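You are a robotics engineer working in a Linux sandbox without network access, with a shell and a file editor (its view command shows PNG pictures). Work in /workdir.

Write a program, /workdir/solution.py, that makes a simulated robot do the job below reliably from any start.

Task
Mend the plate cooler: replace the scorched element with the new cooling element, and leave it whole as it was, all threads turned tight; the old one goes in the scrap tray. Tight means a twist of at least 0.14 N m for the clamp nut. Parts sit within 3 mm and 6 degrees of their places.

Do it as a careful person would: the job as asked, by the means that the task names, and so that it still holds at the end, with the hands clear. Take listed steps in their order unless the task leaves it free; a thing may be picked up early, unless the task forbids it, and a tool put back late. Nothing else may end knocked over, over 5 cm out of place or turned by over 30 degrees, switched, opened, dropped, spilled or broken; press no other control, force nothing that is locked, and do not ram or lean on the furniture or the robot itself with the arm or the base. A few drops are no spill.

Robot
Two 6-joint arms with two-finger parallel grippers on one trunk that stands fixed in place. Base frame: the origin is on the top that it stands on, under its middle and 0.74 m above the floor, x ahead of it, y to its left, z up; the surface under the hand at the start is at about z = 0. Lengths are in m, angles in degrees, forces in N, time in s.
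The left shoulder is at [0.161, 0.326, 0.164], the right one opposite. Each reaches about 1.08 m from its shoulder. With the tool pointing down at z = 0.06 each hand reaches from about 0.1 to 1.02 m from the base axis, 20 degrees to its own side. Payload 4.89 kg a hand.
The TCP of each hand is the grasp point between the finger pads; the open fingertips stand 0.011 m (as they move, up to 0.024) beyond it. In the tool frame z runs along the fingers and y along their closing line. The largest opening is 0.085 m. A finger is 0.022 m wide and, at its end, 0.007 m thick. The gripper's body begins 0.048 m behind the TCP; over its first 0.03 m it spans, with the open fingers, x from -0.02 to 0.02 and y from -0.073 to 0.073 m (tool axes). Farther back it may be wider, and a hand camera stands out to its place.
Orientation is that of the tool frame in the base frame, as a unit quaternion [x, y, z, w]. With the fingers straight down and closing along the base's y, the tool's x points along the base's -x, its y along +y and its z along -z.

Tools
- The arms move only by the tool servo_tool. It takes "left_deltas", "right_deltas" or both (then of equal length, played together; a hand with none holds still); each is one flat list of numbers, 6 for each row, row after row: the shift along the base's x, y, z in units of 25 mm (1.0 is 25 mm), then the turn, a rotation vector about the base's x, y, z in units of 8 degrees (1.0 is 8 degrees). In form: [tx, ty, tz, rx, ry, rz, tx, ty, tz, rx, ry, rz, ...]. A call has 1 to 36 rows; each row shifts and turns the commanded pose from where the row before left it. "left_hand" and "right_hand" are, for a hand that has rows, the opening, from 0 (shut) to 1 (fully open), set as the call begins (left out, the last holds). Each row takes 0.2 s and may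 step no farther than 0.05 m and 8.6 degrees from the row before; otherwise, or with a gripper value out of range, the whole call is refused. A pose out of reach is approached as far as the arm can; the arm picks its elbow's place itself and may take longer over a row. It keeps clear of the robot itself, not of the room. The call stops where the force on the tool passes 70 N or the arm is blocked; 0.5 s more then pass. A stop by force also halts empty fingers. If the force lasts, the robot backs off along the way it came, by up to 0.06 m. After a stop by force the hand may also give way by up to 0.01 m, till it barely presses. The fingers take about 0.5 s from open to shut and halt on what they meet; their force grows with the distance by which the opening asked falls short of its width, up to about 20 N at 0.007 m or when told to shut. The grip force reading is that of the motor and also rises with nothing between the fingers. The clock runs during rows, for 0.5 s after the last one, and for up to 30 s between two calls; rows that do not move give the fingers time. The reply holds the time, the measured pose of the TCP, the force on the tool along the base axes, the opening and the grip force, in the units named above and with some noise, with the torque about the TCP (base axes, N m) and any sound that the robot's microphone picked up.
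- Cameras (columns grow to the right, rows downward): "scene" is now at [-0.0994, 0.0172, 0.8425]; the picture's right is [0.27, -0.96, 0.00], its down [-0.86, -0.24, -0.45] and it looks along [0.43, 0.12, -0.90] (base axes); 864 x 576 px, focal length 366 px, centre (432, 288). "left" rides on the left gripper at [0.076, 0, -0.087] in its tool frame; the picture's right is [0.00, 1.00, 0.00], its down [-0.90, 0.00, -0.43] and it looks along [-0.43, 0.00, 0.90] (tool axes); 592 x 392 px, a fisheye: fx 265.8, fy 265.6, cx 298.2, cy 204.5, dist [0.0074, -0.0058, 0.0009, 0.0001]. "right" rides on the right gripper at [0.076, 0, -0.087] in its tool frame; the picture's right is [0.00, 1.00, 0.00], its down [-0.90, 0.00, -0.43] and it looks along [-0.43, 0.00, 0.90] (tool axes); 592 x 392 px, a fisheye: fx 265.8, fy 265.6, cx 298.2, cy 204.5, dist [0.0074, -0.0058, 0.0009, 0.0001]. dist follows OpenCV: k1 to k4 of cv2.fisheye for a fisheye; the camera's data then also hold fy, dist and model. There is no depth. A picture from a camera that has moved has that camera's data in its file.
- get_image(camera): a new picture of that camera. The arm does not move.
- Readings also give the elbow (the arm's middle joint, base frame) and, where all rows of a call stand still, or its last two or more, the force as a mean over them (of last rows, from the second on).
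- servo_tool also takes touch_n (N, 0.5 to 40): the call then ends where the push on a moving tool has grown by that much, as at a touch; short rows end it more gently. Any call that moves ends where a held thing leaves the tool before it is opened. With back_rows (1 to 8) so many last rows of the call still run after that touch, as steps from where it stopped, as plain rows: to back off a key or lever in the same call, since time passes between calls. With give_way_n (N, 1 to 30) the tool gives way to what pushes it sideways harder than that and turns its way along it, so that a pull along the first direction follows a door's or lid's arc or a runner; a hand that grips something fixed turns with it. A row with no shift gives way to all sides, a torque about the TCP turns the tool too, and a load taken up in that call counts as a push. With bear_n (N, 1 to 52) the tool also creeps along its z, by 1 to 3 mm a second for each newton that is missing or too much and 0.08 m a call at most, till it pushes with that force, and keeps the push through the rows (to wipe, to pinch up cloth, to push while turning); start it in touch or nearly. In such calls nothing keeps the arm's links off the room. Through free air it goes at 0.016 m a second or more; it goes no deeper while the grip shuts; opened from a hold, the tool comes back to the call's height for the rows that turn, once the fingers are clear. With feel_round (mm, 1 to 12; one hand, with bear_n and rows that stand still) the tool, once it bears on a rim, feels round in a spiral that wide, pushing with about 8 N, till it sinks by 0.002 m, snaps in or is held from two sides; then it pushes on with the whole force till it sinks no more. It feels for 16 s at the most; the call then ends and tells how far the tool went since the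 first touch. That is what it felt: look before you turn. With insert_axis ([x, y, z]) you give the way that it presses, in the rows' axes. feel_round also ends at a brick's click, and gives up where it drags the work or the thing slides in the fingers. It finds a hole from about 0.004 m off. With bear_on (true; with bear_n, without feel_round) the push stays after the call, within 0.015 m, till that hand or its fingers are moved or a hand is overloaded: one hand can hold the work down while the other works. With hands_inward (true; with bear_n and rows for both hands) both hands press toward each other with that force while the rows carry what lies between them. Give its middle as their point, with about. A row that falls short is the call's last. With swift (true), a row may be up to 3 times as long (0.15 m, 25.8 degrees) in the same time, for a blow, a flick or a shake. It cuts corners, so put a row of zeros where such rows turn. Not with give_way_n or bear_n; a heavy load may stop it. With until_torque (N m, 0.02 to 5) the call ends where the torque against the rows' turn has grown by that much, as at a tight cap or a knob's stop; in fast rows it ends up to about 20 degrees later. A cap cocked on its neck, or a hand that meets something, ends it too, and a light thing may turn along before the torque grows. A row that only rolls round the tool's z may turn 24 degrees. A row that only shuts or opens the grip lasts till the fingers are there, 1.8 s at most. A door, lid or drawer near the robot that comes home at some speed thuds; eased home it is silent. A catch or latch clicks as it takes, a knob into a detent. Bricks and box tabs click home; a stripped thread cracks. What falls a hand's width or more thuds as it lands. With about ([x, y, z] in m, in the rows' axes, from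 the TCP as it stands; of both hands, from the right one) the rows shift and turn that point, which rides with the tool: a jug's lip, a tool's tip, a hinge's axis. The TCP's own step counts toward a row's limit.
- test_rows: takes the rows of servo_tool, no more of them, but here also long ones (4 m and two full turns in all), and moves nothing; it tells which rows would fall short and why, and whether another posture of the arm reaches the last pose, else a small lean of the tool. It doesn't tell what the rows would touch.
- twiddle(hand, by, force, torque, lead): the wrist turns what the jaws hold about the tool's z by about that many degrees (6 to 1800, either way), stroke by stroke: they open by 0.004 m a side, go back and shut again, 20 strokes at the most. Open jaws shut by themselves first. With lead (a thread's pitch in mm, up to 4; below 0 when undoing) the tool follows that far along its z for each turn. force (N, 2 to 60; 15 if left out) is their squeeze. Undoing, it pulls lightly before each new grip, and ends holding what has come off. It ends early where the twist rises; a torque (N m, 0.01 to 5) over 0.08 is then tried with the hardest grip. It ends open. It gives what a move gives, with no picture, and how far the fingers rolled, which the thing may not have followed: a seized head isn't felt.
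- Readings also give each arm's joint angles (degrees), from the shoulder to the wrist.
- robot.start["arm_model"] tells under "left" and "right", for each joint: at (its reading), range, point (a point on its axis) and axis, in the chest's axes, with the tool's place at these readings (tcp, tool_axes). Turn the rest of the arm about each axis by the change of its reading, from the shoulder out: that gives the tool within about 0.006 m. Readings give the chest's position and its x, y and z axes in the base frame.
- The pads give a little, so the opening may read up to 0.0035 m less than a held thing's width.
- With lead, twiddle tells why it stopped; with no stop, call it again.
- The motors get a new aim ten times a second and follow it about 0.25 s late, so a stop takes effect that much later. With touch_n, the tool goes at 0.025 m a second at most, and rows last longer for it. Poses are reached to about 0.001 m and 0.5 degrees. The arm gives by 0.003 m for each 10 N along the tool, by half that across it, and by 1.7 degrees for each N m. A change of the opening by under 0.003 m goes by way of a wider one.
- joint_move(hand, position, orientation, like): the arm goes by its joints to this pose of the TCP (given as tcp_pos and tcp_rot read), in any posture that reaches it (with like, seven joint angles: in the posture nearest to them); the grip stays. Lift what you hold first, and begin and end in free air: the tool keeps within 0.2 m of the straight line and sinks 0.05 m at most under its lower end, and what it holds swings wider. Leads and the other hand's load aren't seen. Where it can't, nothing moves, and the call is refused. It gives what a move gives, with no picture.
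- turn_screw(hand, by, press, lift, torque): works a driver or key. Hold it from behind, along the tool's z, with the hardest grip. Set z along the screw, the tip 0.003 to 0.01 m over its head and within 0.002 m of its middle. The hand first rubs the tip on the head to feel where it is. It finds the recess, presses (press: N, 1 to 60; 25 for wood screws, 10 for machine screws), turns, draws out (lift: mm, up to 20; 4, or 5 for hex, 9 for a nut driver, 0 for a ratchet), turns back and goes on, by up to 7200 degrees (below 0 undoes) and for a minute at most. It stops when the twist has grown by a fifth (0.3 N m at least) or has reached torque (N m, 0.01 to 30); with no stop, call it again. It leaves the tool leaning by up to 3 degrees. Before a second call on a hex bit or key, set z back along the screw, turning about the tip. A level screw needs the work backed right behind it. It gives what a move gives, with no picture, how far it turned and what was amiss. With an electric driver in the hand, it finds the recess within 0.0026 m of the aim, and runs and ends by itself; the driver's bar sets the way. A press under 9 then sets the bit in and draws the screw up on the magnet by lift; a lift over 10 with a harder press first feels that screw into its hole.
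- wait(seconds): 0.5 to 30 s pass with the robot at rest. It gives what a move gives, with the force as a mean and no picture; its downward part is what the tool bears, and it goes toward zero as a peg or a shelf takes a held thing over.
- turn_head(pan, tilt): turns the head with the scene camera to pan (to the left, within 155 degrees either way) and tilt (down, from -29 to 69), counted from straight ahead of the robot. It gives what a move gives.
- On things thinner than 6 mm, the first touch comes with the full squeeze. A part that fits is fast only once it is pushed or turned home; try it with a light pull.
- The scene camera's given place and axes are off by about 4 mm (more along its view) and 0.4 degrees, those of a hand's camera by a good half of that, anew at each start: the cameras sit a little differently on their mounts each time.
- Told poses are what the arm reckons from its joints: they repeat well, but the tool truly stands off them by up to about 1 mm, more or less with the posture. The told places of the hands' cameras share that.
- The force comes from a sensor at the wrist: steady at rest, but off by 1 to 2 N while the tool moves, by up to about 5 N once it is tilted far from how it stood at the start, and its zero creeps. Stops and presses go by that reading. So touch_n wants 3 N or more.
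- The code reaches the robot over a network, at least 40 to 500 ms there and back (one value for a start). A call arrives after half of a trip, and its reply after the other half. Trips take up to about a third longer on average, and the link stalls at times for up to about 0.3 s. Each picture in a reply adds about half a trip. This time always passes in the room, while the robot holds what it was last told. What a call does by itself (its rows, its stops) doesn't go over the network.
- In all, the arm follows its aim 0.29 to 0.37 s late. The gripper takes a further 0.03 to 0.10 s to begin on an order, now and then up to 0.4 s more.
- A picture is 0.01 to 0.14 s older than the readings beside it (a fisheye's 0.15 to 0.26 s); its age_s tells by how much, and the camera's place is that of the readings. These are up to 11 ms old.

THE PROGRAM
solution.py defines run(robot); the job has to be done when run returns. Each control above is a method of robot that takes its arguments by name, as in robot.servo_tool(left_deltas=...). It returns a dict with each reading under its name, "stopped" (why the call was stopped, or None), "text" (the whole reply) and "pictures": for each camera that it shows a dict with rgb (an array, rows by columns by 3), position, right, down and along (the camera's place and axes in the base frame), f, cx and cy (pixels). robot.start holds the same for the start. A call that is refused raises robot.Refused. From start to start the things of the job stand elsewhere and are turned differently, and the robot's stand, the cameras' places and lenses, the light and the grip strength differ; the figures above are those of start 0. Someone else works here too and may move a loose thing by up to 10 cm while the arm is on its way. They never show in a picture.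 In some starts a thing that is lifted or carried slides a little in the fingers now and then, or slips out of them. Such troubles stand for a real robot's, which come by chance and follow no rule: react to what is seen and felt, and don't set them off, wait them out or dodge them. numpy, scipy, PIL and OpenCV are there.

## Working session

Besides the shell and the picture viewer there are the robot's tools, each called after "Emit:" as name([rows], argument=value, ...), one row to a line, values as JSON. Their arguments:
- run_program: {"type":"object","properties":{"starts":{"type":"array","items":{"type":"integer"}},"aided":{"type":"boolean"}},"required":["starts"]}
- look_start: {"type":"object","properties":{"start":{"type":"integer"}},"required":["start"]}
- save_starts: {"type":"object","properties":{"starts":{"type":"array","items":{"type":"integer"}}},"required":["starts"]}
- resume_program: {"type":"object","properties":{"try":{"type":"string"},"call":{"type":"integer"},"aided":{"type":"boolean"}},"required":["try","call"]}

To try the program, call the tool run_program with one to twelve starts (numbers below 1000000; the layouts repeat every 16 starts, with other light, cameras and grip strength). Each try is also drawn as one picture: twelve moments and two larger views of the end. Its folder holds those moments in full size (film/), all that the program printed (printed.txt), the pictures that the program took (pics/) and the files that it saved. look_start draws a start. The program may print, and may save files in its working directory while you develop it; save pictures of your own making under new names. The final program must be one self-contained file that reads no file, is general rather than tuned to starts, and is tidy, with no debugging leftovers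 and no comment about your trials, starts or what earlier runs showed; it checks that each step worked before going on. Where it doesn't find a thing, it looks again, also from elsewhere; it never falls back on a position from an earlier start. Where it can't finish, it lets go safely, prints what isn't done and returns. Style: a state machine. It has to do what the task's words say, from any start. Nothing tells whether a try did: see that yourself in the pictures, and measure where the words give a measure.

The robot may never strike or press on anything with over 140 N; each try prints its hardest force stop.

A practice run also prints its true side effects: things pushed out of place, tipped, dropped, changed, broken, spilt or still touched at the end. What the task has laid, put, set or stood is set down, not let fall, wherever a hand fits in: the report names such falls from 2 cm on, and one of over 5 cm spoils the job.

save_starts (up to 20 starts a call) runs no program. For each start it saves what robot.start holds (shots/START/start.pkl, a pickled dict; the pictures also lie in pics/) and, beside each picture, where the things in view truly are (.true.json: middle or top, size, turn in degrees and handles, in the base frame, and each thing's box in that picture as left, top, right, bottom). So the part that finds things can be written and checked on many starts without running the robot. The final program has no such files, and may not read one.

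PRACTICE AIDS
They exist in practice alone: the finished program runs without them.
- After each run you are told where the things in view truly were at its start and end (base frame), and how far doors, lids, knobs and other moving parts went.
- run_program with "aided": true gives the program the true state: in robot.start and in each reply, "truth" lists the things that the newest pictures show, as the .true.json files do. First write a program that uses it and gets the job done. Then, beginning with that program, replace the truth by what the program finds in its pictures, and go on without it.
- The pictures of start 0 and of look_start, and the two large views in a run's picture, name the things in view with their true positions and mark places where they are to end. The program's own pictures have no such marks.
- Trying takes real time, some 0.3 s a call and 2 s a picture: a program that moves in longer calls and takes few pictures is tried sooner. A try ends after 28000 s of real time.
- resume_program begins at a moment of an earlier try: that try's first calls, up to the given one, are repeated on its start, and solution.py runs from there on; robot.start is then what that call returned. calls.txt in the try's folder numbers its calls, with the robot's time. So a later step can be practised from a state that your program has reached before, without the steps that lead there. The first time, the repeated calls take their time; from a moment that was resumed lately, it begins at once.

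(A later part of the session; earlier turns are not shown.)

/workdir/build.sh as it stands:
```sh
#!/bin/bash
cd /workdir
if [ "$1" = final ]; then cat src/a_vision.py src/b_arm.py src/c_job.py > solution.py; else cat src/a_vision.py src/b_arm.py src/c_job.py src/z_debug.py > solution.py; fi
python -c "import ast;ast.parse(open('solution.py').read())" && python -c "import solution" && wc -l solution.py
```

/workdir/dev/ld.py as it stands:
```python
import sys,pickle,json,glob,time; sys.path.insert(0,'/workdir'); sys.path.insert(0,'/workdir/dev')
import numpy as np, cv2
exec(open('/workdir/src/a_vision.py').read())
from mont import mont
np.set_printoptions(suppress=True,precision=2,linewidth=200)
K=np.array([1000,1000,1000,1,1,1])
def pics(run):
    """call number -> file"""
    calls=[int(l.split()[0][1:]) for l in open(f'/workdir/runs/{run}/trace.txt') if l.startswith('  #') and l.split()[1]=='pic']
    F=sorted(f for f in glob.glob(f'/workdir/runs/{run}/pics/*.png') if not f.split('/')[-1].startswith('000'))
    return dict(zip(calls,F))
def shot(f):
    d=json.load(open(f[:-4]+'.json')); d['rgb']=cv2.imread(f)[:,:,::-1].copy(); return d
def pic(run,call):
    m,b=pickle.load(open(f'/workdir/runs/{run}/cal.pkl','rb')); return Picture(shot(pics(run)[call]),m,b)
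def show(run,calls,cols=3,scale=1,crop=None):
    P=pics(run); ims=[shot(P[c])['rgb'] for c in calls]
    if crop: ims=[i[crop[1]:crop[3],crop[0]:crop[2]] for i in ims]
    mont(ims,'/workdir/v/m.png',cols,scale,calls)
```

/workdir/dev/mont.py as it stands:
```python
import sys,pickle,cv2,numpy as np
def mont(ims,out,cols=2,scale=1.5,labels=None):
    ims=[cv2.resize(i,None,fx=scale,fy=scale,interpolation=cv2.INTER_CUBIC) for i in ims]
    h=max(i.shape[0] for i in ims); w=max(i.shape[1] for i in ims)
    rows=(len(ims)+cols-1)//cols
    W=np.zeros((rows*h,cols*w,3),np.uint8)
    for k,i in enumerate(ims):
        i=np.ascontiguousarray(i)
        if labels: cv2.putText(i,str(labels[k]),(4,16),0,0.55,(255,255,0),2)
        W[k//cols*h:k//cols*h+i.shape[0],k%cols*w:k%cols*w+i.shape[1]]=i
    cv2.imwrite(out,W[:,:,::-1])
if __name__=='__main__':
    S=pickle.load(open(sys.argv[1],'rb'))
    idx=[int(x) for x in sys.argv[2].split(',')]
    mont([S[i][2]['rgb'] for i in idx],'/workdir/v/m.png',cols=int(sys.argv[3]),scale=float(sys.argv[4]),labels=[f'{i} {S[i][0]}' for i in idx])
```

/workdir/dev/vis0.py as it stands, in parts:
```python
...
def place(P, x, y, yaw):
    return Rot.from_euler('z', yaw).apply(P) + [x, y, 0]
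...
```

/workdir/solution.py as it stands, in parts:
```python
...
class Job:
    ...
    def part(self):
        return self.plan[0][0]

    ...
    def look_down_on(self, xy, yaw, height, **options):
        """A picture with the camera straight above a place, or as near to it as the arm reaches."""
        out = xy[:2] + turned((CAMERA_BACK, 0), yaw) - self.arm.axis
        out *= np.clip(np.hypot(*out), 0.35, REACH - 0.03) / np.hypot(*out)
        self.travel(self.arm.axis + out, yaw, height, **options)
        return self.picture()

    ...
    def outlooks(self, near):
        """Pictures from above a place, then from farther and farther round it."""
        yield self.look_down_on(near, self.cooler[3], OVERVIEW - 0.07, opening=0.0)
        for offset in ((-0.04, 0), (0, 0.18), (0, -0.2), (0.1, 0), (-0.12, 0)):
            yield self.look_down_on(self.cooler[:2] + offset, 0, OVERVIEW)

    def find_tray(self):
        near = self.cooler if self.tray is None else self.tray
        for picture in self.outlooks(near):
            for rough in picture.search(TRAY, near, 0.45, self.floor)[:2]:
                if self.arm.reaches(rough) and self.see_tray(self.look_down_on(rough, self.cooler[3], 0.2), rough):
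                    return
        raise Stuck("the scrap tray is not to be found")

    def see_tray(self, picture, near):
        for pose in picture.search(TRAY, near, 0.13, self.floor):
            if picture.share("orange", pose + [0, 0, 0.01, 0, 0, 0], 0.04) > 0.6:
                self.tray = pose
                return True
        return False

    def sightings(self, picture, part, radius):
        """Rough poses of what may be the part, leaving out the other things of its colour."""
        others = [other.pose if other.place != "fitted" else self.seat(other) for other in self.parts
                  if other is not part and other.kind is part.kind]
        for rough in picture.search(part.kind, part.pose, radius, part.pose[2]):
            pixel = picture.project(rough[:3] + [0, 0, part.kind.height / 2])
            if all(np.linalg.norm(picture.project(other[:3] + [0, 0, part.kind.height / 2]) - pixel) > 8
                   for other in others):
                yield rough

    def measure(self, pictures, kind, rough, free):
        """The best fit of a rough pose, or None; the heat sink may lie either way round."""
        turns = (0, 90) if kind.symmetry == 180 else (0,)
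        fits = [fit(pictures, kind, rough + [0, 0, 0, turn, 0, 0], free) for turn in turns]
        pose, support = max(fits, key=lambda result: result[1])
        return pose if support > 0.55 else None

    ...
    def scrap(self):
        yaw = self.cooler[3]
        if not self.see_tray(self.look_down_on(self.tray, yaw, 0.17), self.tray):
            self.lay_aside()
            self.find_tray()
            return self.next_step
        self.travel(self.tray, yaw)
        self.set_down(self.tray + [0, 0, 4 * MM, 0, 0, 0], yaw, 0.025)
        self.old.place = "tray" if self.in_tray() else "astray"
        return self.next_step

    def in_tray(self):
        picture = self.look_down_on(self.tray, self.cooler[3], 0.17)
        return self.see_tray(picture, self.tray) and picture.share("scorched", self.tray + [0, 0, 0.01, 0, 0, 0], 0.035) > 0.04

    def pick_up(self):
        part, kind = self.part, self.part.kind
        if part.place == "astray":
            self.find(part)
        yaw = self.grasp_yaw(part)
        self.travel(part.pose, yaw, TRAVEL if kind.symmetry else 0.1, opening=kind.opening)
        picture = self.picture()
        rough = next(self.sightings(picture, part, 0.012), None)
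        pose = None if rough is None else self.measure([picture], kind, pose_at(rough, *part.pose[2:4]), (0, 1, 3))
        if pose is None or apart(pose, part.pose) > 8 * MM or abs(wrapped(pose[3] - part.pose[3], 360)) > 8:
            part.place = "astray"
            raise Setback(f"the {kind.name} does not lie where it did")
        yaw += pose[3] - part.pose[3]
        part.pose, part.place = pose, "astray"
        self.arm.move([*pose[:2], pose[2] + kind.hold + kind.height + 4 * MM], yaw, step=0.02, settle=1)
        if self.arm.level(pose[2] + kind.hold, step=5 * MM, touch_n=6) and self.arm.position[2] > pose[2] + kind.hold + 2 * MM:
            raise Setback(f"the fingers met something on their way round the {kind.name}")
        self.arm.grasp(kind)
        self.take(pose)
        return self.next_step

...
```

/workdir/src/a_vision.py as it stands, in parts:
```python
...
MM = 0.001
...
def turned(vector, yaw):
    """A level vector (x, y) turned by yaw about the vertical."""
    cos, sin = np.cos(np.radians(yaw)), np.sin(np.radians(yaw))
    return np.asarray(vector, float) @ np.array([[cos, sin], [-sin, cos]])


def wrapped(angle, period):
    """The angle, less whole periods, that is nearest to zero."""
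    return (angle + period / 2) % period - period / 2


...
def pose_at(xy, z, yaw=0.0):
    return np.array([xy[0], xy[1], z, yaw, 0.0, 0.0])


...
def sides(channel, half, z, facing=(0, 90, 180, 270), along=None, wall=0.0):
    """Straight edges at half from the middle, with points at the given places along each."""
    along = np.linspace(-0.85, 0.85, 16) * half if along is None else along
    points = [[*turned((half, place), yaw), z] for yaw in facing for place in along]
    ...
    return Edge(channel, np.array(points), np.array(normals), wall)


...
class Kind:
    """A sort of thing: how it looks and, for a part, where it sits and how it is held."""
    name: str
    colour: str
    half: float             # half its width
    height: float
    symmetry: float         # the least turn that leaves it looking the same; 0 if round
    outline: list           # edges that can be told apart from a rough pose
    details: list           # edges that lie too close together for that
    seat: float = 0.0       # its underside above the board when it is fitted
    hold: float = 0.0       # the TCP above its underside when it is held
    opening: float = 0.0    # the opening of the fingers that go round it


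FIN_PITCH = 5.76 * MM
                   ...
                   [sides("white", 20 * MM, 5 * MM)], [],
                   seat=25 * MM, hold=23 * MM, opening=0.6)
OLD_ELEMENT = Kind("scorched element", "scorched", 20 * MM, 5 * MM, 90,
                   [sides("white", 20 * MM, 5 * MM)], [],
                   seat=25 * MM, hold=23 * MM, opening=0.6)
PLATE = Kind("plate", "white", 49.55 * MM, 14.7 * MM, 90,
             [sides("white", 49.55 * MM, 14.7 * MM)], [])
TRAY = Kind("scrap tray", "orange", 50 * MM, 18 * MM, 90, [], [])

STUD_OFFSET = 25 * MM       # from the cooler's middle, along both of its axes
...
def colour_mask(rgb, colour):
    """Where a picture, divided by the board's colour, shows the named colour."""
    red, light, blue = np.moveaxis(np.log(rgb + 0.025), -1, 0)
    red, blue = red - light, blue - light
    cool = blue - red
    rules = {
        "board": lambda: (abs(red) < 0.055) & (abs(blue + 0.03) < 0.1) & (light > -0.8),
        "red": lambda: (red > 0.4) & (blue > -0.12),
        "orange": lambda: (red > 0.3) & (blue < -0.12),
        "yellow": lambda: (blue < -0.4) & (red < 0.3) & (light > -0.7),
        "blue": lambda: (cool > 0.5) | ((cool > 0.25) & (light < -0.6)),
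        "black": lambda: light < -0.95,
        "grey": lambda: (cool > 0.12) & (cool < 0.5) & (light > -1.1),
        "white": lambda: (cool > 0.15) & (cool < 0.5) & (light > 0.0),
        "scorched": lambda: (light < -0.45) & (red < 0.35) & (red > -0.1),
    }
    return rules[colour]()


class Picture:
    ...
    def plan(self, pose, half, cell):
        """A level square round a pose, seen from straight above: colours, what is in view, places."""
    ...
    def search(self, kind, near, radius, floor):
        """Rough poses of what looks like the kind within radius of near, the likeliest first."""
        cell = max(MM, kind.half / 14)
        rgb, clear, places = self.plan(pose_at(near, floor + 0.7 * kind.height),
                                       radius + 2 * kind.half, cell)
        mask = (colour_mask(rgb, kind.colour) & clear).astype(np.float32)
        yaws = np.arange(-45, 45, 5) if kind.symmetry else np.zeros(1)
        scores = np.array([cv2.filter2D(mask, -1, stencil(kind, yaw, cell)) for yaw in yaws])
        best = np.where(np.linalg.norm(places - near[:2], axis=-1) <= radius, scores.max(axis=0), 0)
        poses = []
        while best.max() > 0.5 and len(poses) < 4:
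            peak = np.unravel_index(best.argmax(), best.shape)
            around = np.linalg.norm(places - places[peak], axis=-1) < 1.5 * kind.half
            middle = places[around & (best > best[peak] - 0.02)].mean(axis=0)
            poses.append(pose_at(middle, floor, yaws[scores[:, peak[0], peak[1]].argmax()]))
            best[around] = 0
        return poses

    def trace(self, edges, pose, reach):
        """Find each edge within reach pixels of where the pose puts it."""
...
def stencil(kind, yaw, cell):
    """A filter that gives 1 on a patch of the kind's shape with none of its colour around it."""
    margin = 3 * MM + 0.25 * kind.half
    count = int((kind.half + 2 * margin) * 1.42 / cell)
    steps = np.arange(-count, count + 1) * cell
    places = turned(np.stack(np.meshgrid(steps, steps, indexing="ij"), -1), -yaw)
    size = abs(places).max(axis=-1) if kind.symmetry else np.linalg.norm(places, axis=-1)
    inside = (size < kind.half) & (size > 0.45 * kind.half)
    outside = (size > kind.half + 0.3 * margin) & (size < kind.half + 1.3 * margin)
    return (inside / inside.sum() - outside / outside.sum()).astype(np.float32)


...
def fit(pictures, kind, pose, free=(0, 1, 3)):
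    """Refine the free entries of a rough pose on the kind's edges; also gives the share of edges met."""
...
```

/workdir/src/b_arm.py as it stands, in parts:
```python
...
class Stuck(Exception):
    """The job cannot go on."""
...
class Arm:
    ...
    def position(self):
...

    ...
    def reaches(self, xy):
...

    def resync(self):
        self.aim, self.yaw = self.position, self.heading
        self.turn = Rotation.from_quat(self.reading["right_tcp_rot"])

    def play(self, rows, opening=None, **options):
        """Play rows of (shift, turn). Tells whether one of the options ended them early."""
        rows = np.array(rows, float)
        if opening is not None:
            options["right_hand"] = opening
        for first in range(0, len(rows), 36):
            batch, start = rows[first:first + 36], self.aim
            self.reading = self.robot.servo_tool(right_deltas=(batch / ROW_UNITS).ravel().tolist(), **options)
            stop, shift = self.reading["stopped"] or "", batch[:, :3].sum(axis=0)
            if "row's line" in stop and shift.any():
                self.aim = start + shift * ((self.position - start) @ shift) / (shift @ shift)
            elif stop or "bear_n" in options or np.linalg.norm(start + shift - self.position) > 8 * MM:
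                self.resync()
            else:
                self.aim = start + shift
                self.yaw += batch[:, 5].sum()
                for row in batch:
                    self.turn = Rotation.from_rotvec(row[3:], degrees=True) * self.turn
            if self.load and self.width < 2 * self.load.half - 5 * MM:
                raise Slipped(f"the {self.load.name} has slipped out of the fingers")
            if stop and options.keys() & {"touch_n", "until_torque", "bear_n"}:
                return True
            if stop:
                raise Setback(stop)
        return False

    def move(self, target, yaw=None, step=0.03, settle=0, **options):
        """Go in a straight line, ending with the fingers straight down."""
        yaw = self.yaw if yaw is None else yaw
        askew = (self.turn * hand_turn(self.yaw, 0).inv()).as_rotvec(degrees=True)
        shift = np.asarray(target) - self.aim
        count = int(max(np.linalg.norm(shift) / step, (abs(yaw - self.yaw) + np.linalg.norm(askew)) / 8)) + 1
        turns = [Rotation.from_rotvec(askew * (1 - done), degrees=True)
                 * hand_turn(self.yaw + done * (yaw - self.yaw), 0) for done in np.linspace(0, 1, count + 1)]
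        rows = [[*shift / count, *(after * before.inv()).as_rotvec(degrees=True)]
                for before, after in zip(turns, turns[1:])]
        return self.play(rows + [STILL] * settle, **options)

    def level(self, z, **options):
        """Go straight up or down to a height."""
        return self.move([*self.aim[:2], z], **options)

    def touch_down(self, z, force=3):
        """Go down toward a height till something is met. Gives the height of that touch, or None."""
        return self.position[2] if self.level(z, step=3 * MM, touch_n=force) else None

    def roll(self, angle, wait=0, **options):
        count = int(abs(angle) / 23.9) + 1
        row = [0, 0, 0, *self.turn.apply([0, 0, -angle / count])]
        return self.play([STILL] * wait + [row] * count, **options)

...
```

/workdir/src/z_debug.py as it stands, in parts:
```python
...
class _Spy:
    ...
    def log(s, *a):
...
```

```bash
cd /workdir; python - <<'E'
import re,numpy as np
np.set_printoptions(suppress=True,precision=1)
aim=None; out=[]
for l in open('runs/010_start2/trace.txt'):
    m=re.match(r'  #(\d+) t=\d+ (\w+) (\d+)r d=\[(.*?)\] (\{.*?\})? p=\[(.*?)\].* g=\S+ (.*)',l)
    if not m: continue
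    d=np.array(m[4].split(),float); p=np.array(m[6].split(),float)
    if aim is None or m[7].strip(): aim=p.copy(); out.append(f'{m[1]}:STOP'); continue
    aim=aim+d[:3]
    if int(m[1])>262 or int(m[1])<70: out.append(f'{m[1]}:{(p-aim).round(1).tolist()}'.replace(' ',''))
print(' '.join(out))
E
grep "^  #29[0-3] " runs/010_start2/trace.txt | cut -c1-400;  sed -n 288,296p runs/010_start2/calls.txt | cut -c1-250
```

```text
1:STOP 2:[-0.3,-0.0,1.0] 3:[0.0,0.2,0.9] 5:[0.1,0.4,0.4] 6:[0.0,-0.0,0.6] 8:[0.0,-0.0,0.6] 10:[0.1,-0.2,0.2] 11:[0.3,-0.1,0.4] 13:[-0.2,-0.3,0.6] 14:[-0.2,0.1,0.5] 16:[-0.4,0.4,1.1] 17:[-0.4,0.2,1.1] 19:[-0.4,-0.1,0.9] 20:[-0.2,-0.4,0.7] 22:[-0.4,0.4,0.3] 23:[-0.5,0.4,0.5] 25:[-0.4,-0.1,0.1] 26:[-0.4,-0.0,0.0] 28:[-1.5,-0.2,0.3] 29:[-1.4,-0.5,0.2] 31:[-1.3,-0.4,-0.2] 32:[-1.4,-0.0,-0.1] 34:[-0.9,-0.2,-0.4] 35:[-0.8,-0.3,-0.2] 37:[-0.3,-0.8,-0.3] 38:[-0.6,-0.7,-0.5] 40:[0.0,0.1,-0.4] 41:[0.1,0.3,0.4] 42:STOP 43:[-1.1,-0.3,-0.2] 44:[-0.7,-0.8,-0.3] 45:[-0.9,-0.8,-0.4] 47:[-0.8,-0.3,-0.5] 48:[-0.6,-0.3,-0.8] 50:[-0.1,-0.6,-0.2] 51:[-0.2,-0.7,0.0] 53:[-1.0,-1.7,-0.7] 54:[-0.9,-1.2,-0.7] 56:[-0.5,-1.3,0.3] 57:[-0.6,-1.2,-0.2] 59:[-0.5,-1.2,-0.5] 60:[-0.6,-0.7,-0.5] 62:[-0.7,0.2,-0.4] 63:[-0.6,-0.2,-0.1] 65:[-0.9,-0.1,-0.6] 66:[-0.5,-0.5,-0.3] 68:[-0.8,-0.8,0.1] 69:[-0.8,-0.9,-0.3] 124:STOP 178:STOP 195:STOP 212:STOP 229:STOP 246:STOP 263:STOP 264:[-0.1,0.0,-0.1] 265:[-0.5,0.0,-0.4] 266:[-0.7,0.0,0.5] 267:[-0.7,0.0,0.4] 269:[-0.6,0.1,0.4] 270:[-0.6,0.0,0.4] 272:[-0.3,-0.5,0.5] 273:[-0.4,-0.4,0.4] 275:[-1.3,0.4,1.1] 276:[-0.9,0.1,0.9] 278:[-0.5,0.0,1.2] 279:[-0.4,0.3,1.7] 280:[-0.4,0.5,0.4] 281:[-0.2,-1.7,1.5] 282:[-0.2,-1.7,1.5] 284:[-0.9,0.0,1.1] 285:[-0.2,0.3,1.1] 286:[-0.2,0.4,1.0] 288:[0.6,0.5,0.9] 289:[0.9,0.2,1.0] 291:[0.8,0.2,1.1] 292:STOP 293:[0.0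,0.0,0.0] 294:[0.2,-0.1,-0.2] 295:[-0.1,0.6,-0.4] 296:[0.0,0.6,-0.2] 298:[-0.3,0.4,-0.6] 299:[-0.4,0.0,-0.5] 301:[-0.4,0.1,-0.5] 302:[-0.1,-0.1,-0.4] 304:[0.2,0.5,-0.6] 305:[0.1,0.4,-0.6] 307:[0.3,0.2,0.1] 308:[0.4,0.1,0.0] 310:[0.2,0.3,0.3] 311:[0.2,0.4,0.2] 313:[0.1,1.2,-0.8] 314:[0.3,0.8,-0.6] 316:[-0.1,0.5,-0.5] 317:[-0.3,0.7,-0.5] 319:[-0.2,1.0,-0.5] 320:[0.1,0.7,-0.8] 322:[-0.4,0.8,-0.4] 323:[-0.3,1.3,-0.4] 325:[0.2,1.8,-0.4] 326:[0.2,1.5,-0.5] 328:[-0.1,1.8,-0.8] 329:[0.0,1.3,-0.6] 331:[-0.6,1.5,-0.8] 332:[-0.5,1.1,-0.6] 334:[0.1,1.3,-0.7] 335:[0.2,1.7,-0.7] 337:[0.2,2.3,-0.5] 338:[-0.0,1.6,-1.0] 339:[0.5,1.5,-1.1] 341:[-0.1,2.0,-0.6] 342:[-0.2,1.6,-0.6] 344:[0.2,2.3,-0.7] 345:[-0.3,1.9,-1.1] 346:[-0.0,2.1,-1.2] 348:[0.5,2.2,-1.5] 349:[0.1,1.6,-1.2] 350:[0.1,2.0,-1.1] 352:[-0.3,2.1,-0.8] 353:[-0.4,1.7,-0.8] 355:[-0.5,1.9,-1.4] 356:[-0.4,1.5,-1.3] 358:[-0.6,1.6,-1.3] 359:[-0.5,2.1,-1.6] 361:[-0.5,2.6,-1.4] 362:[-0.5,2.4,-1.4] 364:[-0.5,2.2,-2.5] 365:[-0.5,2.0,-1.4] 367:[0.3,1.1,-2.1] 368:[0.3,1.5,-1.9] 370:[-0.0,1.7,-2.0] 371:[-0.0,1.7,-2.1] 373:[0.2,1.3,-2.1] 374:[-0.0,1.7,-2.0] 376:[-0.1,2.0,-2.1] 377:[-0.1,1.9,-2.3] 379:[-0.7,1.7,-2.8] 380:[-0.5,1.2,-2.7] 382:[-1.0,2.1,-2.6] 383:[-0.9,1.7,-2.5] 385:[-0.4,2.6,-2.4] 386:[-0.6,2.8,-2.4] 387:[-0.3,2.6,-2.1] 388:[-0.3,2.6,-2.1] 389:[-0.3,2.6,-2.1] 390:[-0.3,2.6,-2.1] 391:[-0.3,2.6,-2.1] 392:[-0.3,2.6,-2.1] 393:[-0.7,2.4,-1.9]
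  #290 pic scorchedelement:[302,-163,138],-90.0,1
  #291 t=443 servo 6r d=[   0.     0.  -110.5    0. ]  p=[ 305.  -162.9   49.3] F=[1.0, 0.1, -0.4] Tz=0.02 w=40.0 g=21.2  
  #292 t=445 servo 9r d=[  0.   0. -27.   0.] {'touch_n': 3} p=[ 304.8 -162.9   35.2] F=[1.0, 0.9, 0.4] Tz=0.01 w=40.0 g=21.0 stopped in row 7 (right hand): the force on the tool changed by as much as was asked; the commanded pose now lies on the row's line, as far along as t 
  #293 t=446 servo 1r d=[0. 0. 0. 0.] {'right_hand': 0.6} p=[ 304.8 -162.9   35.2] F=[1.0, 0.5, -0.1] Tz=0.01 w=51.3 g=0.0  
288 440.3 s servo_tool
289 441.1 s servo_tool
290 441.2 s get_image
291 443.2 s servo_tool
292 445.1 s servo_tool
293 446.2 s servo_tool
294 448.7 s servo_tool
295 451.6 s servo_tool
296 452.4 s servo_tool
```

```bash
cd /workdir; python - <<'E'
import re,numpy as np
R=[]
for run in ('010_start2','010_start7'):
  prev=None
  for l in open(f'runs/{run}/trace.txt'):
    m=re.match(r'  #(\d+) t=\d+ (\w+) (\d+)r d=\[(.*?)\] (\{.*?\})? p=\[(.*?)\].* g=\S+ (.*)',l)
    if not m: continue
    d=np.array(m[4].split(),float)[:3]; p=np.array(m[6].split(),float); n=int(m[3])
    if prev is not None and not m[7].strip() and n>3 and np.linalg.norm(d)>30: R.append((n,d,p-prev-d))
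    prev=p
for dec in (1,2,3):
    x=np.concatenate([(np.round(d/n/25,dec)*25*n-d) for n,d,e in R]); y=np.concatenate([e for n,d,e in R])
    print(dec,len(x),np.corrcoef(x,y)[0,1],np.polyfit(x,y,1),x.std(),y.std())
d=np.concatenate([d for n,d,e in R]); print(np.polyfit(d,y,1),np.polyfit(np.sign(d),y,1))
E
grep "^  #292 " runs/010_start2/trace.txt | wc -c; sed -n '/^  #70 /,/^  #90 /p' runs/010_start2/trace.txt | cut -c1-150
```

```text
1 342 0.00026112692567379557 [2.16158698e-05 1.89974165e-02] 5.98290112274416 0.49525958102532425
2 342 0.06221067265451148 [0.04677637 0.0171389 ] 0.6586751219546206 0.49525958102532425
3 342 0.054420986012393154 [0.42789495 0.02200862] 0.06298862551028739 0.49525958102532425
[0.00038176 0.01996125] [0.04130364 0.01852276]
278
  #70 pic 
    search new element [([266.5, 363.1,  11.7,   0. ])]
    search new element [([266.5, 361. ,  11.7,   0. ])]
    fit new element [265.35, 361.65, 20.91, 0.21, 0.0, 0.0] 1.00
STATE unscrew clamp nut call=70 real=84
  #71 t=87 servo 8r d=[  65.2 -209.5    0.     0. ]  p=[376.2 171.8 158.7] F=[0.1, 0.3, -0.2] Tz=0.02 w=0.0 g=13.0  
  #72 t=88 servo 1r d=[0. 0. 0. 0.]  p=[376.  172.2 158.6] F=[0.5, 0.3, -0.1] Tz=0.01 w=0.0 g=12.8  
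  #73 pic 
    fit plate [300.84, 171.81, 11.7, 0.0, 0.0, 0.0] 0.80
  #74 t=90 servo 4r d=[-100.8  -25.1    0.     0. ]  p=[274.9 147.4 158.6] F=[0.6, -0.1, 0.2] Tz=0.01 w=0.0 g=12.7  
  #75 t=93 servo 14r d=[   0.     0.     0.  -105.6] {'right_hand': 0.4} p=[275.7 147.5 158.5] F=[0.5, 0.0, -0.6] Tz=0.02 w=34.1 g=0.1  
  #76 t=94 servo 1r d=[ 0.   0.  -7.6  0. ]  p=[275.3 147.2 150.5] F=[0.3, 0.3, -0.1] Tz=0.02 w=34.1 g=0.0  
  #77 t=95 servo 4r d=[  0.   0. -19.   0.] {'touch_n': 6} p=[275.2 147.1 131.8] F=[0.6, 0.0, 0.3] Tz=0.03 w=34.1 g=0.0  
  #78 t=96 servo 1r d=[0. 0. 0. 0.] {'right_hand': 0.0} p=[275.5 147.1 132. ] F=[2.1, -0.3, 0.3] Tz=-0.03 w=20.0 g=20.9  
  #79 t=100 servo 14r d=[  0.   0.   0. 324.]  p=[275.7 146.4 132.6] F=[0.3, -3.5, 3.3] Tz=0.0 w=19.6 g=21.0  
  #80 t=101 servo 4r d=[0. 0. 2. 0.]  p=[275.7 146.7 132.8] F=[1.2, -2.2, -1.4] Tz=0.0 w=19.6 g=20.6  
  #81 t=103 servo 4r d=[0. 0. 2. 0.]  p=[275.7 147.4 133.6] F=[2.2, 0.0, -7.2] Tz=0.04 w=19.6 g=20.5  
  #82 t=104 servo 1r d=[ 0.   0.  -3.4  0. ]  p=[275.3 146.9 133. ] F=[-0.2, -2.7, -0.3] Tz=0.03 w=19.6 g=21.4  
  #83 t=108 servo 15r d=[   0.    0.    0. -324.] {'right_hand': 0.36} p=[275.  147.1 131.9] F=[0.5, 0.5, -0.1] Tz=0.02 w=30.8 g=0.0  
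  #84 t=109 servo 1r d=[0. 0. 0. 0.] {'right_hand': 0.0} p=[275.1 147.  132. ] F=[1.5, -0.6, 0.0] Tz=0.03 w=20.0 g=20.5  
  #85 t=112 servo 14r d=[  0.   0.   0. 324.]  p=[276.3 147.1 132.6] F=[2.6, 0.7, 0.0] Tz=0.01 w=19.6 g=20.5  
  #86 t=114 servo 4r d=[0. 0. 2. 0.]  p=[276.  146.9 132.7] F=[3.1, 2.0, -4.5] Tz=0.01 w=19.6 g=21.1  
  #87 t=114 servo 1r d=[ 0.   0.  -1.4  0. ]  p=[276.3 146.9 132.6] F=[1.6, -0.2, -0.1] Tz=0.03 w=19.6 g=20.5  
  #88 t=118 servo 15r d=[   0.    0.    0. -324.] {'right_hand': 0.36} p=[275.5 147.1 133.2] F=[0.1, 0.1, -0.9] Tz=0.01 w=30.8 g=0.0  
  #89 t=120 servo 1r d=[0. 0. 0. 0.] {'right_hand': 0.0} p=[275.4 147.3 133.4] F=[-0.6, 0.5, 0.0] Tz=0.0 w=20.5 g=21.0  
  #90 t=123 servo 14r d=[  0.   0.   0. 324.]  p=[275.6 146.4 133.8] F=[-0.2, -3.4, 2.9] Tz=-0.03 w=19.6 g=20.9  
```

```bash
cd /workdir; cat > dev/t8.py <<'E'
from ld import *
ims=[]
for run,call,c in (('010_start7',52,(0.22,-0.1)),('010_start2',55,(0.27,-0.05)),('010_start2',301+1,(0.30,-0.163))):
    P=pics(run); call=max(k for k in P if k<=call+1); p=pic(run,call); m,b=pickle.load(open(f'runs/{run}/cal.pkl','rb'))
    rgb,clear,_=p.plan(pose_at(c,0.029 if call<100 else 0.016),0.07,0.00035); ims.append((rgb*b).clip(0,255).astype(np.uint8))
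    L=np.log(rgb+0.025); f=lambda i,j:np.round([L[i,j,1],L[i,j,0]-L[i,j,1],L[i,j,2]-L[i,j,1]],2)
    print(call,[f(200,j).tolist() for j in (200,170,150,130,70,62)])
    if call<100:
        for ch in ('red',):
          for wall in (0,0.018):
            k=Kind('t','orange',.05,.018,90,[sides(ch,0.05,0.018,along=np.linspace(-.038,.038,16),wall=wall)],[])
            r=fit([p],k,pose_at(c,0.011),(0,1,2,3)); print(r[0]*K,r[1])
mont(ims,'v/m.png',3,1)
E
PYTHONPATH=dev python dev/t8.py
```

```text
Traceback (most recent call last):
  File "/workdir/dev/t8.py", line 1, in <module>
    from ld import *
  File "/workdir/dev/ld.py", line 2, in <module>
    import numpy as np, cv2
ModuleNotFoundError: No module named 'cv2'
```

View /workdir/v/m.png

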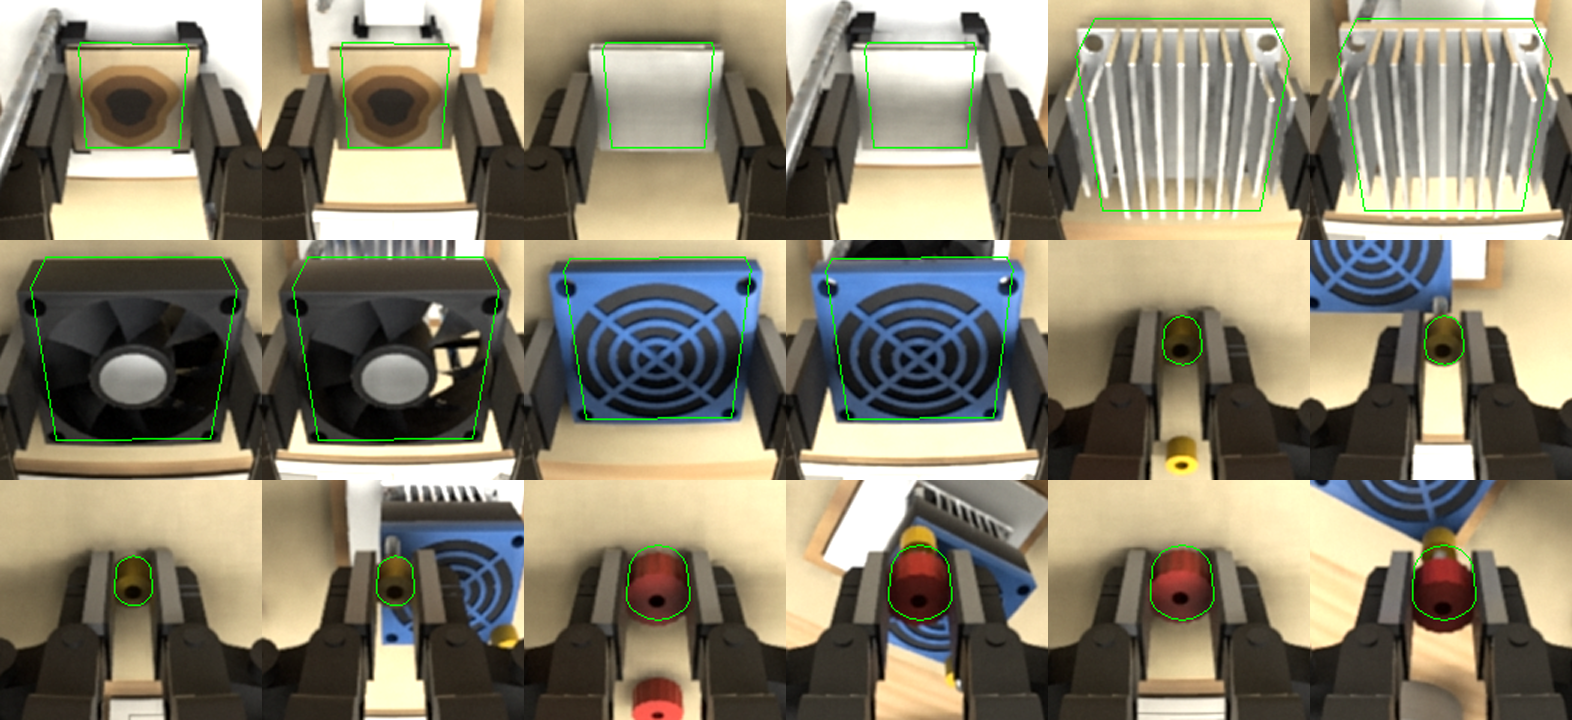

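```bash
cd /workdir; python dev/t8.py
```

```text
52 [[-0.1599999964237213, 0.5299999713897705, -0.3700000047683716], [-0.1599999964237213, 0.5299999713897705, -0.3499999940395355], [-0.1599999964237213, 0.5299999713897705, -0.36000001430511475], [-0.18000000715255737, 0.5400000214576721, -0.33000001311302185], [-0.5099999904632568, 0.6700000166893005, -0.550000011920929], [-0.12999999523162842, 0.4099999964237213, -0.1899999976158142]]
[221.75 -92.42  11.87   0.16   0.     0.  ] 0.734375
[ 221.73 -103.39   11.28    0.12    0.      0.  ] 0.75
55 [[-0.09000000357627869, 0.4000000059604645, -0.14000000059604645], [-0.05999999865889549, 0.38999998569488525, -0.12999999523162842], [-0.05999999865889549, 0.38999998569488525, -0.11999999731779099], [-0.07000000029802322, 0.38999998569488525, -0.12999999523162842], [-0.44999998807907104, 0.5899999737739563, -0.41999998688697815], [-0.33000001311302185, 0.3199999928474426, -0.17000000178813934]]
[270.99 -48.37  11.7   -0.     0.     0.  ] 1.0
[270.99 -48.37  11.7   -0.     0.     0.  ] 1.0
303 [[-0.9700000286102295, 0.0, 0.14000000059604645], [-0.6700000166893005, 0.1899999976158142, -0.12999999523162842], [0.09000000357627869, 0.009999999776482582, 0.0], [-0.12999999523162842, -0.0, -0.019999999552965164], [-0.12999999523162842, -0.019999999552965164, -0.029999999329447746], [-0.14000000059604645, -0.009999999776482582, -0.019999999552965164]]
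```

View /workdir/v/m.png

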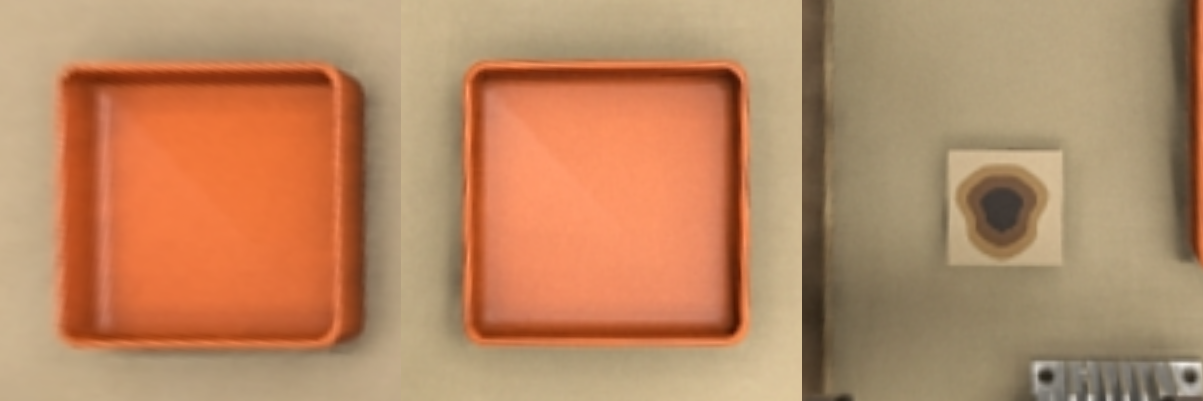

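```bash
cd /workdir; cat > dev/ed.py <<'E'
import sys
def edit(path,*pairs):
    p='/workdir/src/'+path; s=open(p).read()
    for a,b in pairs:
        if isinstance(a,tuple):
            i=s.index(a[0]); j=s.index(a[1],i+1); s=s[:i]+b+s[j:]
        else:
            assert s.count(a)==1,(s.count(a),a); s=s.replace(a,b)
    open(p,'w').write(s)
E
cat > /tmp/e.py <<'E'
import sys; sys.path.insert(0,'/workdir/dev')
from ed import edit
edit('a_vision.py',
('''fingers that go round it
''','''fingers that go round it
    spot: float = 0.0       # the radius of its coloured spot, if the colour does not cover it
'''),
('''                   seat=25 * MM, hold=23 * MM, opening=0.6)
PLATE''','''                   seat=25 * MM, hold=23 * MM, opening=0.6, spot=14 * MM)
PLATE'''),
('18 * MM, 90, [], [])','''18 * MM, 90,
            [sides("red", 50 * MM, 18 * MM, along=np.linspace(-38, 38, 16) * MM, wall=18 * MM)], [])'''),
('(red > 0.4) & (blue > -0.12)','(red > 0.48) & (blue > -0.12)'),
('(red > 0.3) & (blue < -0.12)','(red > 0.27) & (blue < -0.03)'),
('(light < -0.45) & (red < 0.35) & (red > -0.1)','(red < 0.3) & (((red > 0.08) & (light < -0.1)) | (light < -0.75))'),
('if kind.symmetry else np.zeros(1)','if kind.symmetry and not kind.spot else np.zeros(1)'),
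(('    margin = 3 * MM + 0.25','    return (inside'),'''    half = kind.spot or kind.half
    margin = 3 * MM + 0.25 * half
    count = int((half + 2 * margin) * 1.42 / cell)
    steps = np.arange(-count, count + 1) * cell
    places = turned(np.stack(np.meshgrid(steps, steps, indexing="ij"), -1), -yaw)
    size = abs(places).max(axis=-1) if kind.symmetry and not kind.spot else np.linalg.norm(places, axis=-1)
    inside = (size < half) & (size > 0.45 * half)
    outside = (size > half + 0.3 * margin) & (size < half + 1.3 * margin)
'''))
edit('b_arm.py',
('''                    self.turn = Rotation.from_rotvec(row[3:], degrees=True) * self.turn
''','''                    self.turn = Rotation.from_rotvec(row[3:], degrees=True) * self.turn
                if self.load or self.width < MM or self.reading["right_gripper_force"] < 2:
                    self.follow_reading()
'''),
('''    def play(self''','''    def follow_reading(self):
        """Keep the reckoned pose from drifting off the measured one while nothing pushes on the hand."""
        if np.linalg.norm(self.reading["right_wrist_force"]) < 2:
            off = Rotation.from_quat(self.reading["right_tcp_rot"]) * self.turn.inv()
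            self.aim = self.aim + 0.4 * (self.position - self.aim)
            self.turn = Rotation.from_rotvec(0.4 * off.as_rotvec()) * self.turn

    def play(self'''),
('''    def touch_down(self, z, force=3):
        """Go down toward a height till something is met. Gives the height of that touch, or None."""
        return self.position[2] if self.level(z, step=3 * MM, touch_n=force) else None''',
'''    def touch_down(self, z, force=3, over=None):
        """Go down toward a height till something is met. Gives the height of that touch, or None."""
        target = [*(self.aim if over is None else over)[:2], z]
        return self.position[2] if self.move(target, step=3 * MM, touch_n=force) else None'''),
('''        return self.move([*self.aim[:2], z], **options)''','''        return self.move([*self.target[:2], z], **options)'''),
('''        yaw = self.yaw if yaw is None else yaw
''','''        yaw = self.yaw if yaw is None else yaw
        self.target = np.array(target, float)
'''),
('''        self.aim, self.yaw = self.position, self.heading
''','''        self.aim = self.target = self.position
        self.yaw = self.heading
'''),
(('    def touch_down','    def roll'),'''    def touch_down(self, z, force=3):
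        """Go down toward a height till something is met. Gives the height of that touch, or None."""
        return self.position[2] if self.level(z, step=3 * MM, touch_n=force) else None

'''))
edit('c_job.py',
(('    def find_tray','    def sightings'),'''    def find_tray(self):
        if self.tray is not None and self.see_tray(self.tray):
            return
        near = self.cooler if self.tray is None else self.tray
        for picture in self.outlooks(near):
            if any(self.arm.reaches(rough) and self.see_tray(rough)
                   for rough in picture.search(TRAY, near, 0.45, self.floor)[:2]):
                return
        raise Stuck("the scrap tray is not to be found")

    def see_tray(self, near):
        """Look from above for the tray's rim near a place. Gives the picture if it is there."""
        picture = self.look_down_on(near, self.cooler[3], 0.17)
        for rough in picture.search(TRAY, near, 0.15, self.floor):
            pose, support = fit([picture], TRAY, rough, range(6))
            if support > 0.65 and abs(pose[2] - self.floor) < 0.025:
                self.tray = pose
                return picture
        return None

'''),
('''        turns = (0, 90) if kind.symmetry == 180 else (0,)
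''','''        turns = range(0, 90, 15) if kind.spot else (0, 90) if kind.symmetry == 180 else (0,)
'''),
('the heat sink may lie either way round."""','the rough yaw says little for some kinds."""'),
('if not self.see_tray(self.look_down_on(self.tray, yaw, 0.17), self.tray):','if not self.see_tray(self.tray):'),
(('    def in_tray','    def pick_up'),'''    def in_tray(self):
        picture = self.see_tray(self.tray)
        return bool(picture and picture.search(OLD_ELEMENT, self.tray, 0.037, self.tray[2] + 4 * MM))

'''),
('''        yaw += pose[3] - part.pose[3]
''','''        yaw += wrapped(pose[3] - part.pose[3], 90)
'''),
('abs(wrapped(pose[3] - part.pose[3], 360)) > 8','abs(wrapped(pose[3] - part.pose[3], kind.symmetry or 360)) > 8'),
)
E
python /tmp/e.py && ./build.sh
```

```text
1142 solution.py
```

Emit:
run_program(starts=[17,7,2], aided=true)

```text
start 17: the program ran to its end; ended at 61 s after 35 calls; force stops 0; side effects: none; picture: runs/011_start17/film.png
truly, at the start (base frame, m): cooling element middle [0.265, 0.36, 0.022], turned -90.0 degrees; heat sink middle [0.3, 0.17, 0.053], turned -90.0 degrees; square fan middle [0.3, 0.17, 0.075], turned -90.0 degrees; filter guard middle [0.3, 0.17, 0.09], turned -90.0 degrees; stud collar middle [0.325, 0.195, 0.1], turned -90.0 degrees; stud collar middle [0.275, 0.145, 0.1], turned -90.0 degrees; clamp nut middle [0.325, 0.195, 0.113], turned -90.0 degrees; clamp nut middle [0.275, 0.145, 0.113], turned -90.0 degrees; scrap tray top [0.166, 0.193, 0.013], turned 15.0 degrees; cold plate middle [0.3, 0.17, 0.062], turned -90.0 degrees; beige project board middle [0.34, 0.17, 0.01], turned -90.0 degrees; grey work sock middle [0.391, 0.701, 0.003], its own corners (two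 of the hem, then the upper outer ends) [[0.575, 0.649, 0.006], [0.391, 0.79, 0.001], [0.189, 0.693, 0.002], [0.227, 0.622, 0.005]], the middle of its top edge [0.413, 0.689, 0.002], 100% lying open; cooler leaflet middle [0.622, 0.192, 0.133], turned -90.0 degrees
truly, at the end (base frame, m): cooling element middle [0.265, 0.36, 0.022], turned -90.0 degrees; heat sink middle [0.3, 0.17, 0.053], turned -90.0 degrees; square fan middle [0.3, 0.17, 0.075], turned -90.0 degrees; filter guard middle [0.3, 0.17, 0.09], turned -90.0 degrees; stud collar middle [0.325, 0.195, 0.1], turned -90.0 degrees; stud collar middle [0.275, 0.145, 0.1], turned -90.0 degrees; clamp nut middle [0.325, 0.195, 0.113], turned -90.0 degrees; clamp nut middle [0.275, 0.145, 0.113], turned -90.0 degrees; scrap tray top [0.166, 0.193, 0.013], turned 15.0 degrees; orange t-shirt middle [0.363, -0.357, 0.048], its own corners (two of the hem, then the upper outer ends) [[0.354, -0.263, 0.007], [0.382, -0.368, 0.006], [0.233, -0.277, 0.016], [0.422, -0.288, 0.005]], the middle of its top edge [0.33, -0.468, 0.009], 12% lying open; washing basket middle [0.34, -0.475, 0.043], turned 180.0 degrees; teal t-shirt middle [0.334, -0.588, 0.05], its own corners (two of the hem, then the upper outer ends) [[0.291, -0.688, 0.006], [0.31, -0.655, 0.005], [0.374, -0.685, 0.034], [0.359, -0.685, 0.008]], the middle of its top edge [0.355, -0.53, 0.082], 13% lying open
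[34] Stopping: the cooler is not to be found.
[34] Not done: clamp nut to be taken off.
[34] Not done: clamp nut to be taken off.
[34] Not done: collar to be taken off.
[34] Not done: collar to be taken off.
[34] Not done: guard to be taken off.
[34] Not done: fan to be taken off.
[34] Not done: heat sink to be taken off.
[34] Not done: scorched element to be taken off.
[34] Not done: new element to be fitted.
[34] Not done: heat sink to be fitted.
[34] Not done: fan to be fitted.
[34] Not done: guard to be fitted.
[34] Not done: collar to be fitted.
[34] Not done: collar to be fitted.
[34] Not done: clamp nut to be fitted.
[34] Not done: clamp nut to be fitted.
end t=61 calls=35 real=54

start 7: the program ran to its end; ended at 53 s after 35 calls; force stops 0; side effects: none; picture: runs/011_start7/film.png
truly, at the start (base frame, m): cooling element middle [0.215, 0.31, 0.022], turned -90.0 degrees; heat sink middle [0.25, 0.12, 0.053], turned -90.0 degrees; square fan middle [0.25, 0.12, 0.075], turned -90.0 degrees; filter guard middle [0.25, 0.12, 0.09], turned -90.0 degrees; stud collar middle [0.275, 0.145, 0.1], turned -90.0 degrees; stud collar middle [0.225, 0.095, 0.1], turned -90.0 degrees; clamp nut middle [0.275, 0.145, 0.113], turned -90.0 degrees; clamp nut middle [0.225, 0.095, 0.113], turned -90.0 degrees; scrap tray top [0.22, -0.1, 0.015], turned 90.0 degrees; orange t-shirt middle [0.333, -0.411, 0.046], its own corners (two of the hem, then the upper outer ends) [[0.326, -0.315, 0.008], [0.352, -0.421, 0.006], [0.202, -0.329, 0.016], [0.395, -0.341, 0.005]], the middle of its top edge [0.296, -0.521, 0.008], 12% lying open; grey work sock middle [0.341, 0.651, 0.003], its own corners (two of the hem, then the upper outer ends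) [[0.525, 0.599, 0.006], [0.341, 0.74, 0.001], [0.139, 0.643, 0.002], [0.177, 0.572, 0.005]], the middle of its top edge [0.363, 0.639, 0.002], 100% lying open; cooler leaflet middle [0.565, 0.12, 0.133], turned -90.0 degrees; washing basket middle [0.308, -0.527, 0.043], turned 178.0 degrees; scrap tray middle [0.22, -0.1, 0.02], turned -90.0 degrees; beige project board middle [0.29, 0.12, 0.01], turned -90.0 degrees
truly, at the end (base frame, m): cooling element middle [0.215, 0.31, 0.022], turned -90.0 degrees; heat sink middle [0.25, 0.12, 0.053], turned -90.0 degrees; square fan middle [0.25, 0.12, 0.075], turned -90.0 degrees; filter guard middle [0.25, 0.12, 0.09], turned -90.0 degrees; stud collar middle [0.275, 0.145, 0.1], turned -90.0 degrees; stud collar middle [0.225, 0.095, 0.1], turned -90.0 degrees; clamp nut middle [0.275, 0.145, 0.113], turned -90.0 degrees; clamp nut middle [0.225, 0.095, 0.113], turned -90.0 degrees; scrap tray top [0.22, -0.1, 0.015], turned 90.0 degrees; orange t-shirt middle [0.333, -0.411, 0.046], its own corners (two of the hem, then the upper outer ends) [[0.326, -0.315, 0.008], [0.352, -0.421, 0.006], [0.202, -0.329, 0.016], [0.395, -0.341, 0.005]], the middle of its top edge [0.296, -0.521, 0.008], 12% lying open; scrap tray middle [0.22, -0.1, 0.02], turned -90.0 degrees; washing basket middle [0.308, -0.527, 0.043], turned 178.0 degrees; green wiping cloth middle [0.017, 0.776, 0.02], its own corners [[-0.006, 0.851, 0.01], [-0.076, 0.706, 0.005], [0.106, 0.707, 0.014], [0.085, 0.851, 0.042]], 30% lying open; cloth basket middle [0.015, 0.695, 0.025], turned -90.0 degrees
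[34] Stopping: the cooler is not to be found.
[34] Not done: clamp nut to be taken off.
[34] Not done: clamp nut to be taken off.
[34] Not done: collar to be taken off.
[34] Not done: collar to be taken off.
[34] Not done: guard to be taken off.
[34] Not done: fan to be taken off.
[34] Not done: heat sink to be taken off.
[34] Not done: scorched element to be taken off.
[34] Not done: new element to be fitted.
[34] Not done: heat sink to be fitted.
[34] Not done: fan to be fitted.
[34] Not done: guard to be fitted.
[34] Not done: collar to be fitted.
[34] Not done: collar to be fitted.
[34] Not done: clamp nut to be fitted.
[34] Not done: clamp nut to be fitted.
end t=52 calls=35 real=47

start 2: the program ran to its end; ended at 55 s after 35 calls; force stops 0; side effects: none; picture: runs/011_start2/film.png
truly, at the start (base frame, m): cooling element middle [0.265, 0.36, 0.022], turned -90.0 degrees; heat sink middle [0.3, 0.17, 0.053], turned -90.0 degrees; square fan middle [0.3, 0.17, 0.075], turned -90.0 degrees; filter guard middle [0.3, 0.17, 0.09], turned -90.0 degrees; stud collar middle [0.325, 0.195, 0.1], turned -90.0 degrees; stud collar middle [0.275, 0.145, 0.1], turned -90.0 degrees; clamp nut middle [0.325, 0.195, 0.113], turned -90.0 degrees; clamp nut middle [0.275, 0.145, 0.113], turned -90.0 degrees; scrap tray top [0.27, -0.05, 0.015], turned 90.0 degrees; cooler leaflet middle [0.617, 0.158, 0.133], turned -91.0 degrees; grey work sock middle [0.39, 0.701, 0.003], its own corners (two of the hem, then the upper outer ends) [[0.575, 0.649, 0.006], [0.391, 0.79, 0.001], [0.189, 0.693, 0.002], [0.227, 0.622, 0.005]], the middle of its top edge [0.413, 0.689, 0.002], 100% lying open; grey work sock middle [0.39, 0.826, 0.003], its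 own corners (two of the hem, then the upper outer ends) [[0.575, 0.774, 0.006], [0.391, 0.915, 0.001], [0.189, 0.818, 0.002], [0.227, 0.747, 0.005]], the middle of its top edge [0.413, 0.814, 0.002], 100% lying open; beige project board middle [0.34, 0.17, 0.01], turned -90.0 degrees; scrap tray middle [0.27, -0.05, 0.02], turned -90.0 degrees; cold plate middle [0.3, 0.17, 0.062], turned -90.0 degrees
truly, at the end (base frame, m): cooling element middle [0.265, 0.36, 0.022], turned -90.0 degrees; heat sink middle [0.3, 0.17, 0.053], turned -90.0 degrees; square fan middle [0.3, 0.17, 0.075], turned -90.0 degrees; filter guard middle [0.3, 0.17, 0.09], turned -90.0 degrees; stud collar middle [0.325, 0.195, 0.1], turned -90.0 degrees; stud collar middle [0.275, 0.145, 0.1], turned -90.0 degrees; clamp nut middle [0.325, 0.195, 0.113], turned -90.0 degrees; clamp nut middle [0.275, 0.145, 0.113], turned -90.0 degrees; scrap tray top [0.27, -0.05, 0.015], turned 90.0 degrees; orange t-shirt middle [0.363, -0.357, 0.048], its own corners (two of the hem, then the upper outer ends) [[0.354, -0.263, 0.007], [0.382, -0.367, 0.006], [0.233, -0.277, 0.016], [0.422, -0.287, 0.005]], the middle of its top edge [0.33, -0.467, 0.009], 12% lying open; washing basket middle [0.34, -0.475, 0.043], turned -180.0 degrees; scrap tray middle [0.27, -0.05, 0.02], turned -90.0 degrees; teal t-shirt middle [0.334, -0.588, 0.05], its own corners (two of the hem, then the upper outer ends) [[0.291, -0.687, 0.006], [0.31, -0.655, 0.005], [0.374, -0.685, 0.034], [0.359, -0.685, 0.008]], the middle of its top edge [0.356, -0.529, 0.082], 13% lying open
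[34] Stopping: the cooler is not to be found.
[34] Not done: clamp nut to be taken off.
[34] Not done: clamp nut to be taken off.
[34] Not done: collar to be taken off.
[34] Not done: collar to be taken off.
[34] Not done: guard to be taken off.
[34] Not done: fan to be taken off.
[34] Not done: heat sink to be taken off.
[34] Not done: scorched element to be taken off.
[34] Not done: new element to be fitted.
[34] Not done: heat sink to be fitted.
[34] Not done: fan to be fitted.
[34] Not done: guard to be fitted.
[34] Not done: collar to be fitted.
[34] Not done: collar to be fitted.
[34] Not done: clamp nut to be fitted.
[34] Not done: clamp nut to be fitted.
end t=55 calls=35 real=50
```

```bash
cd /workdir; grep -v "^  #" runs/011_start7/trace.txt | head -8 | cut -c1-200; cat > dev/t9.py <<'E'
from ld import *
for run in ('011_start7','011_start2','011_start17'):
    P=pics(run); call=sorted(P)[2]; p=pic(run,call); c=np.array((0.25,0.12) if '7'==run[-1] and '17' not in run else (0.3,0.17))
    for s in (1,-1):
        rgb,_,_=p.plan(pose_at(c+s*0.025,0.12),0.008,0.001); L=np.log(np.median(rgb.reshape(-1,3),0)+0.025); print(run,L[1],L[0]-L[1],L[2]-L[1])
E
python dev/t9.py
```

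```text
STATE make_room clamp nut call=0 real=0
STATE find_cooler clamp nut call=2 real=5
    search guard [([263. , 123.2,  74. ,   0. ]), ([  97.3, -271.2,   74. ,    0. ])]
    share red 0.06
    search guard [([252.2, 116.6,  74. ,   0. ])]
    fit guard [252.3, 116.66, 77.02, -0.16, 0.0, 0.0] 0.93
    search clamp nut [([277.6, 141.8,  97.4,   0. ])]
    share red 0.00
011_start7 -0.36919034 0.5134962 0.16869235
011_start7 -0.22832257 0.44124648 0.15544382
011_start2 -0.36686277 0.55563176 0.15554222
011_start2 -0.24332666 0.46662652 0.16014
011_start17 -0.24335128 0.5570017 0.1616283
011_start17 -0.0685114 0.4373783 0.17181581
```

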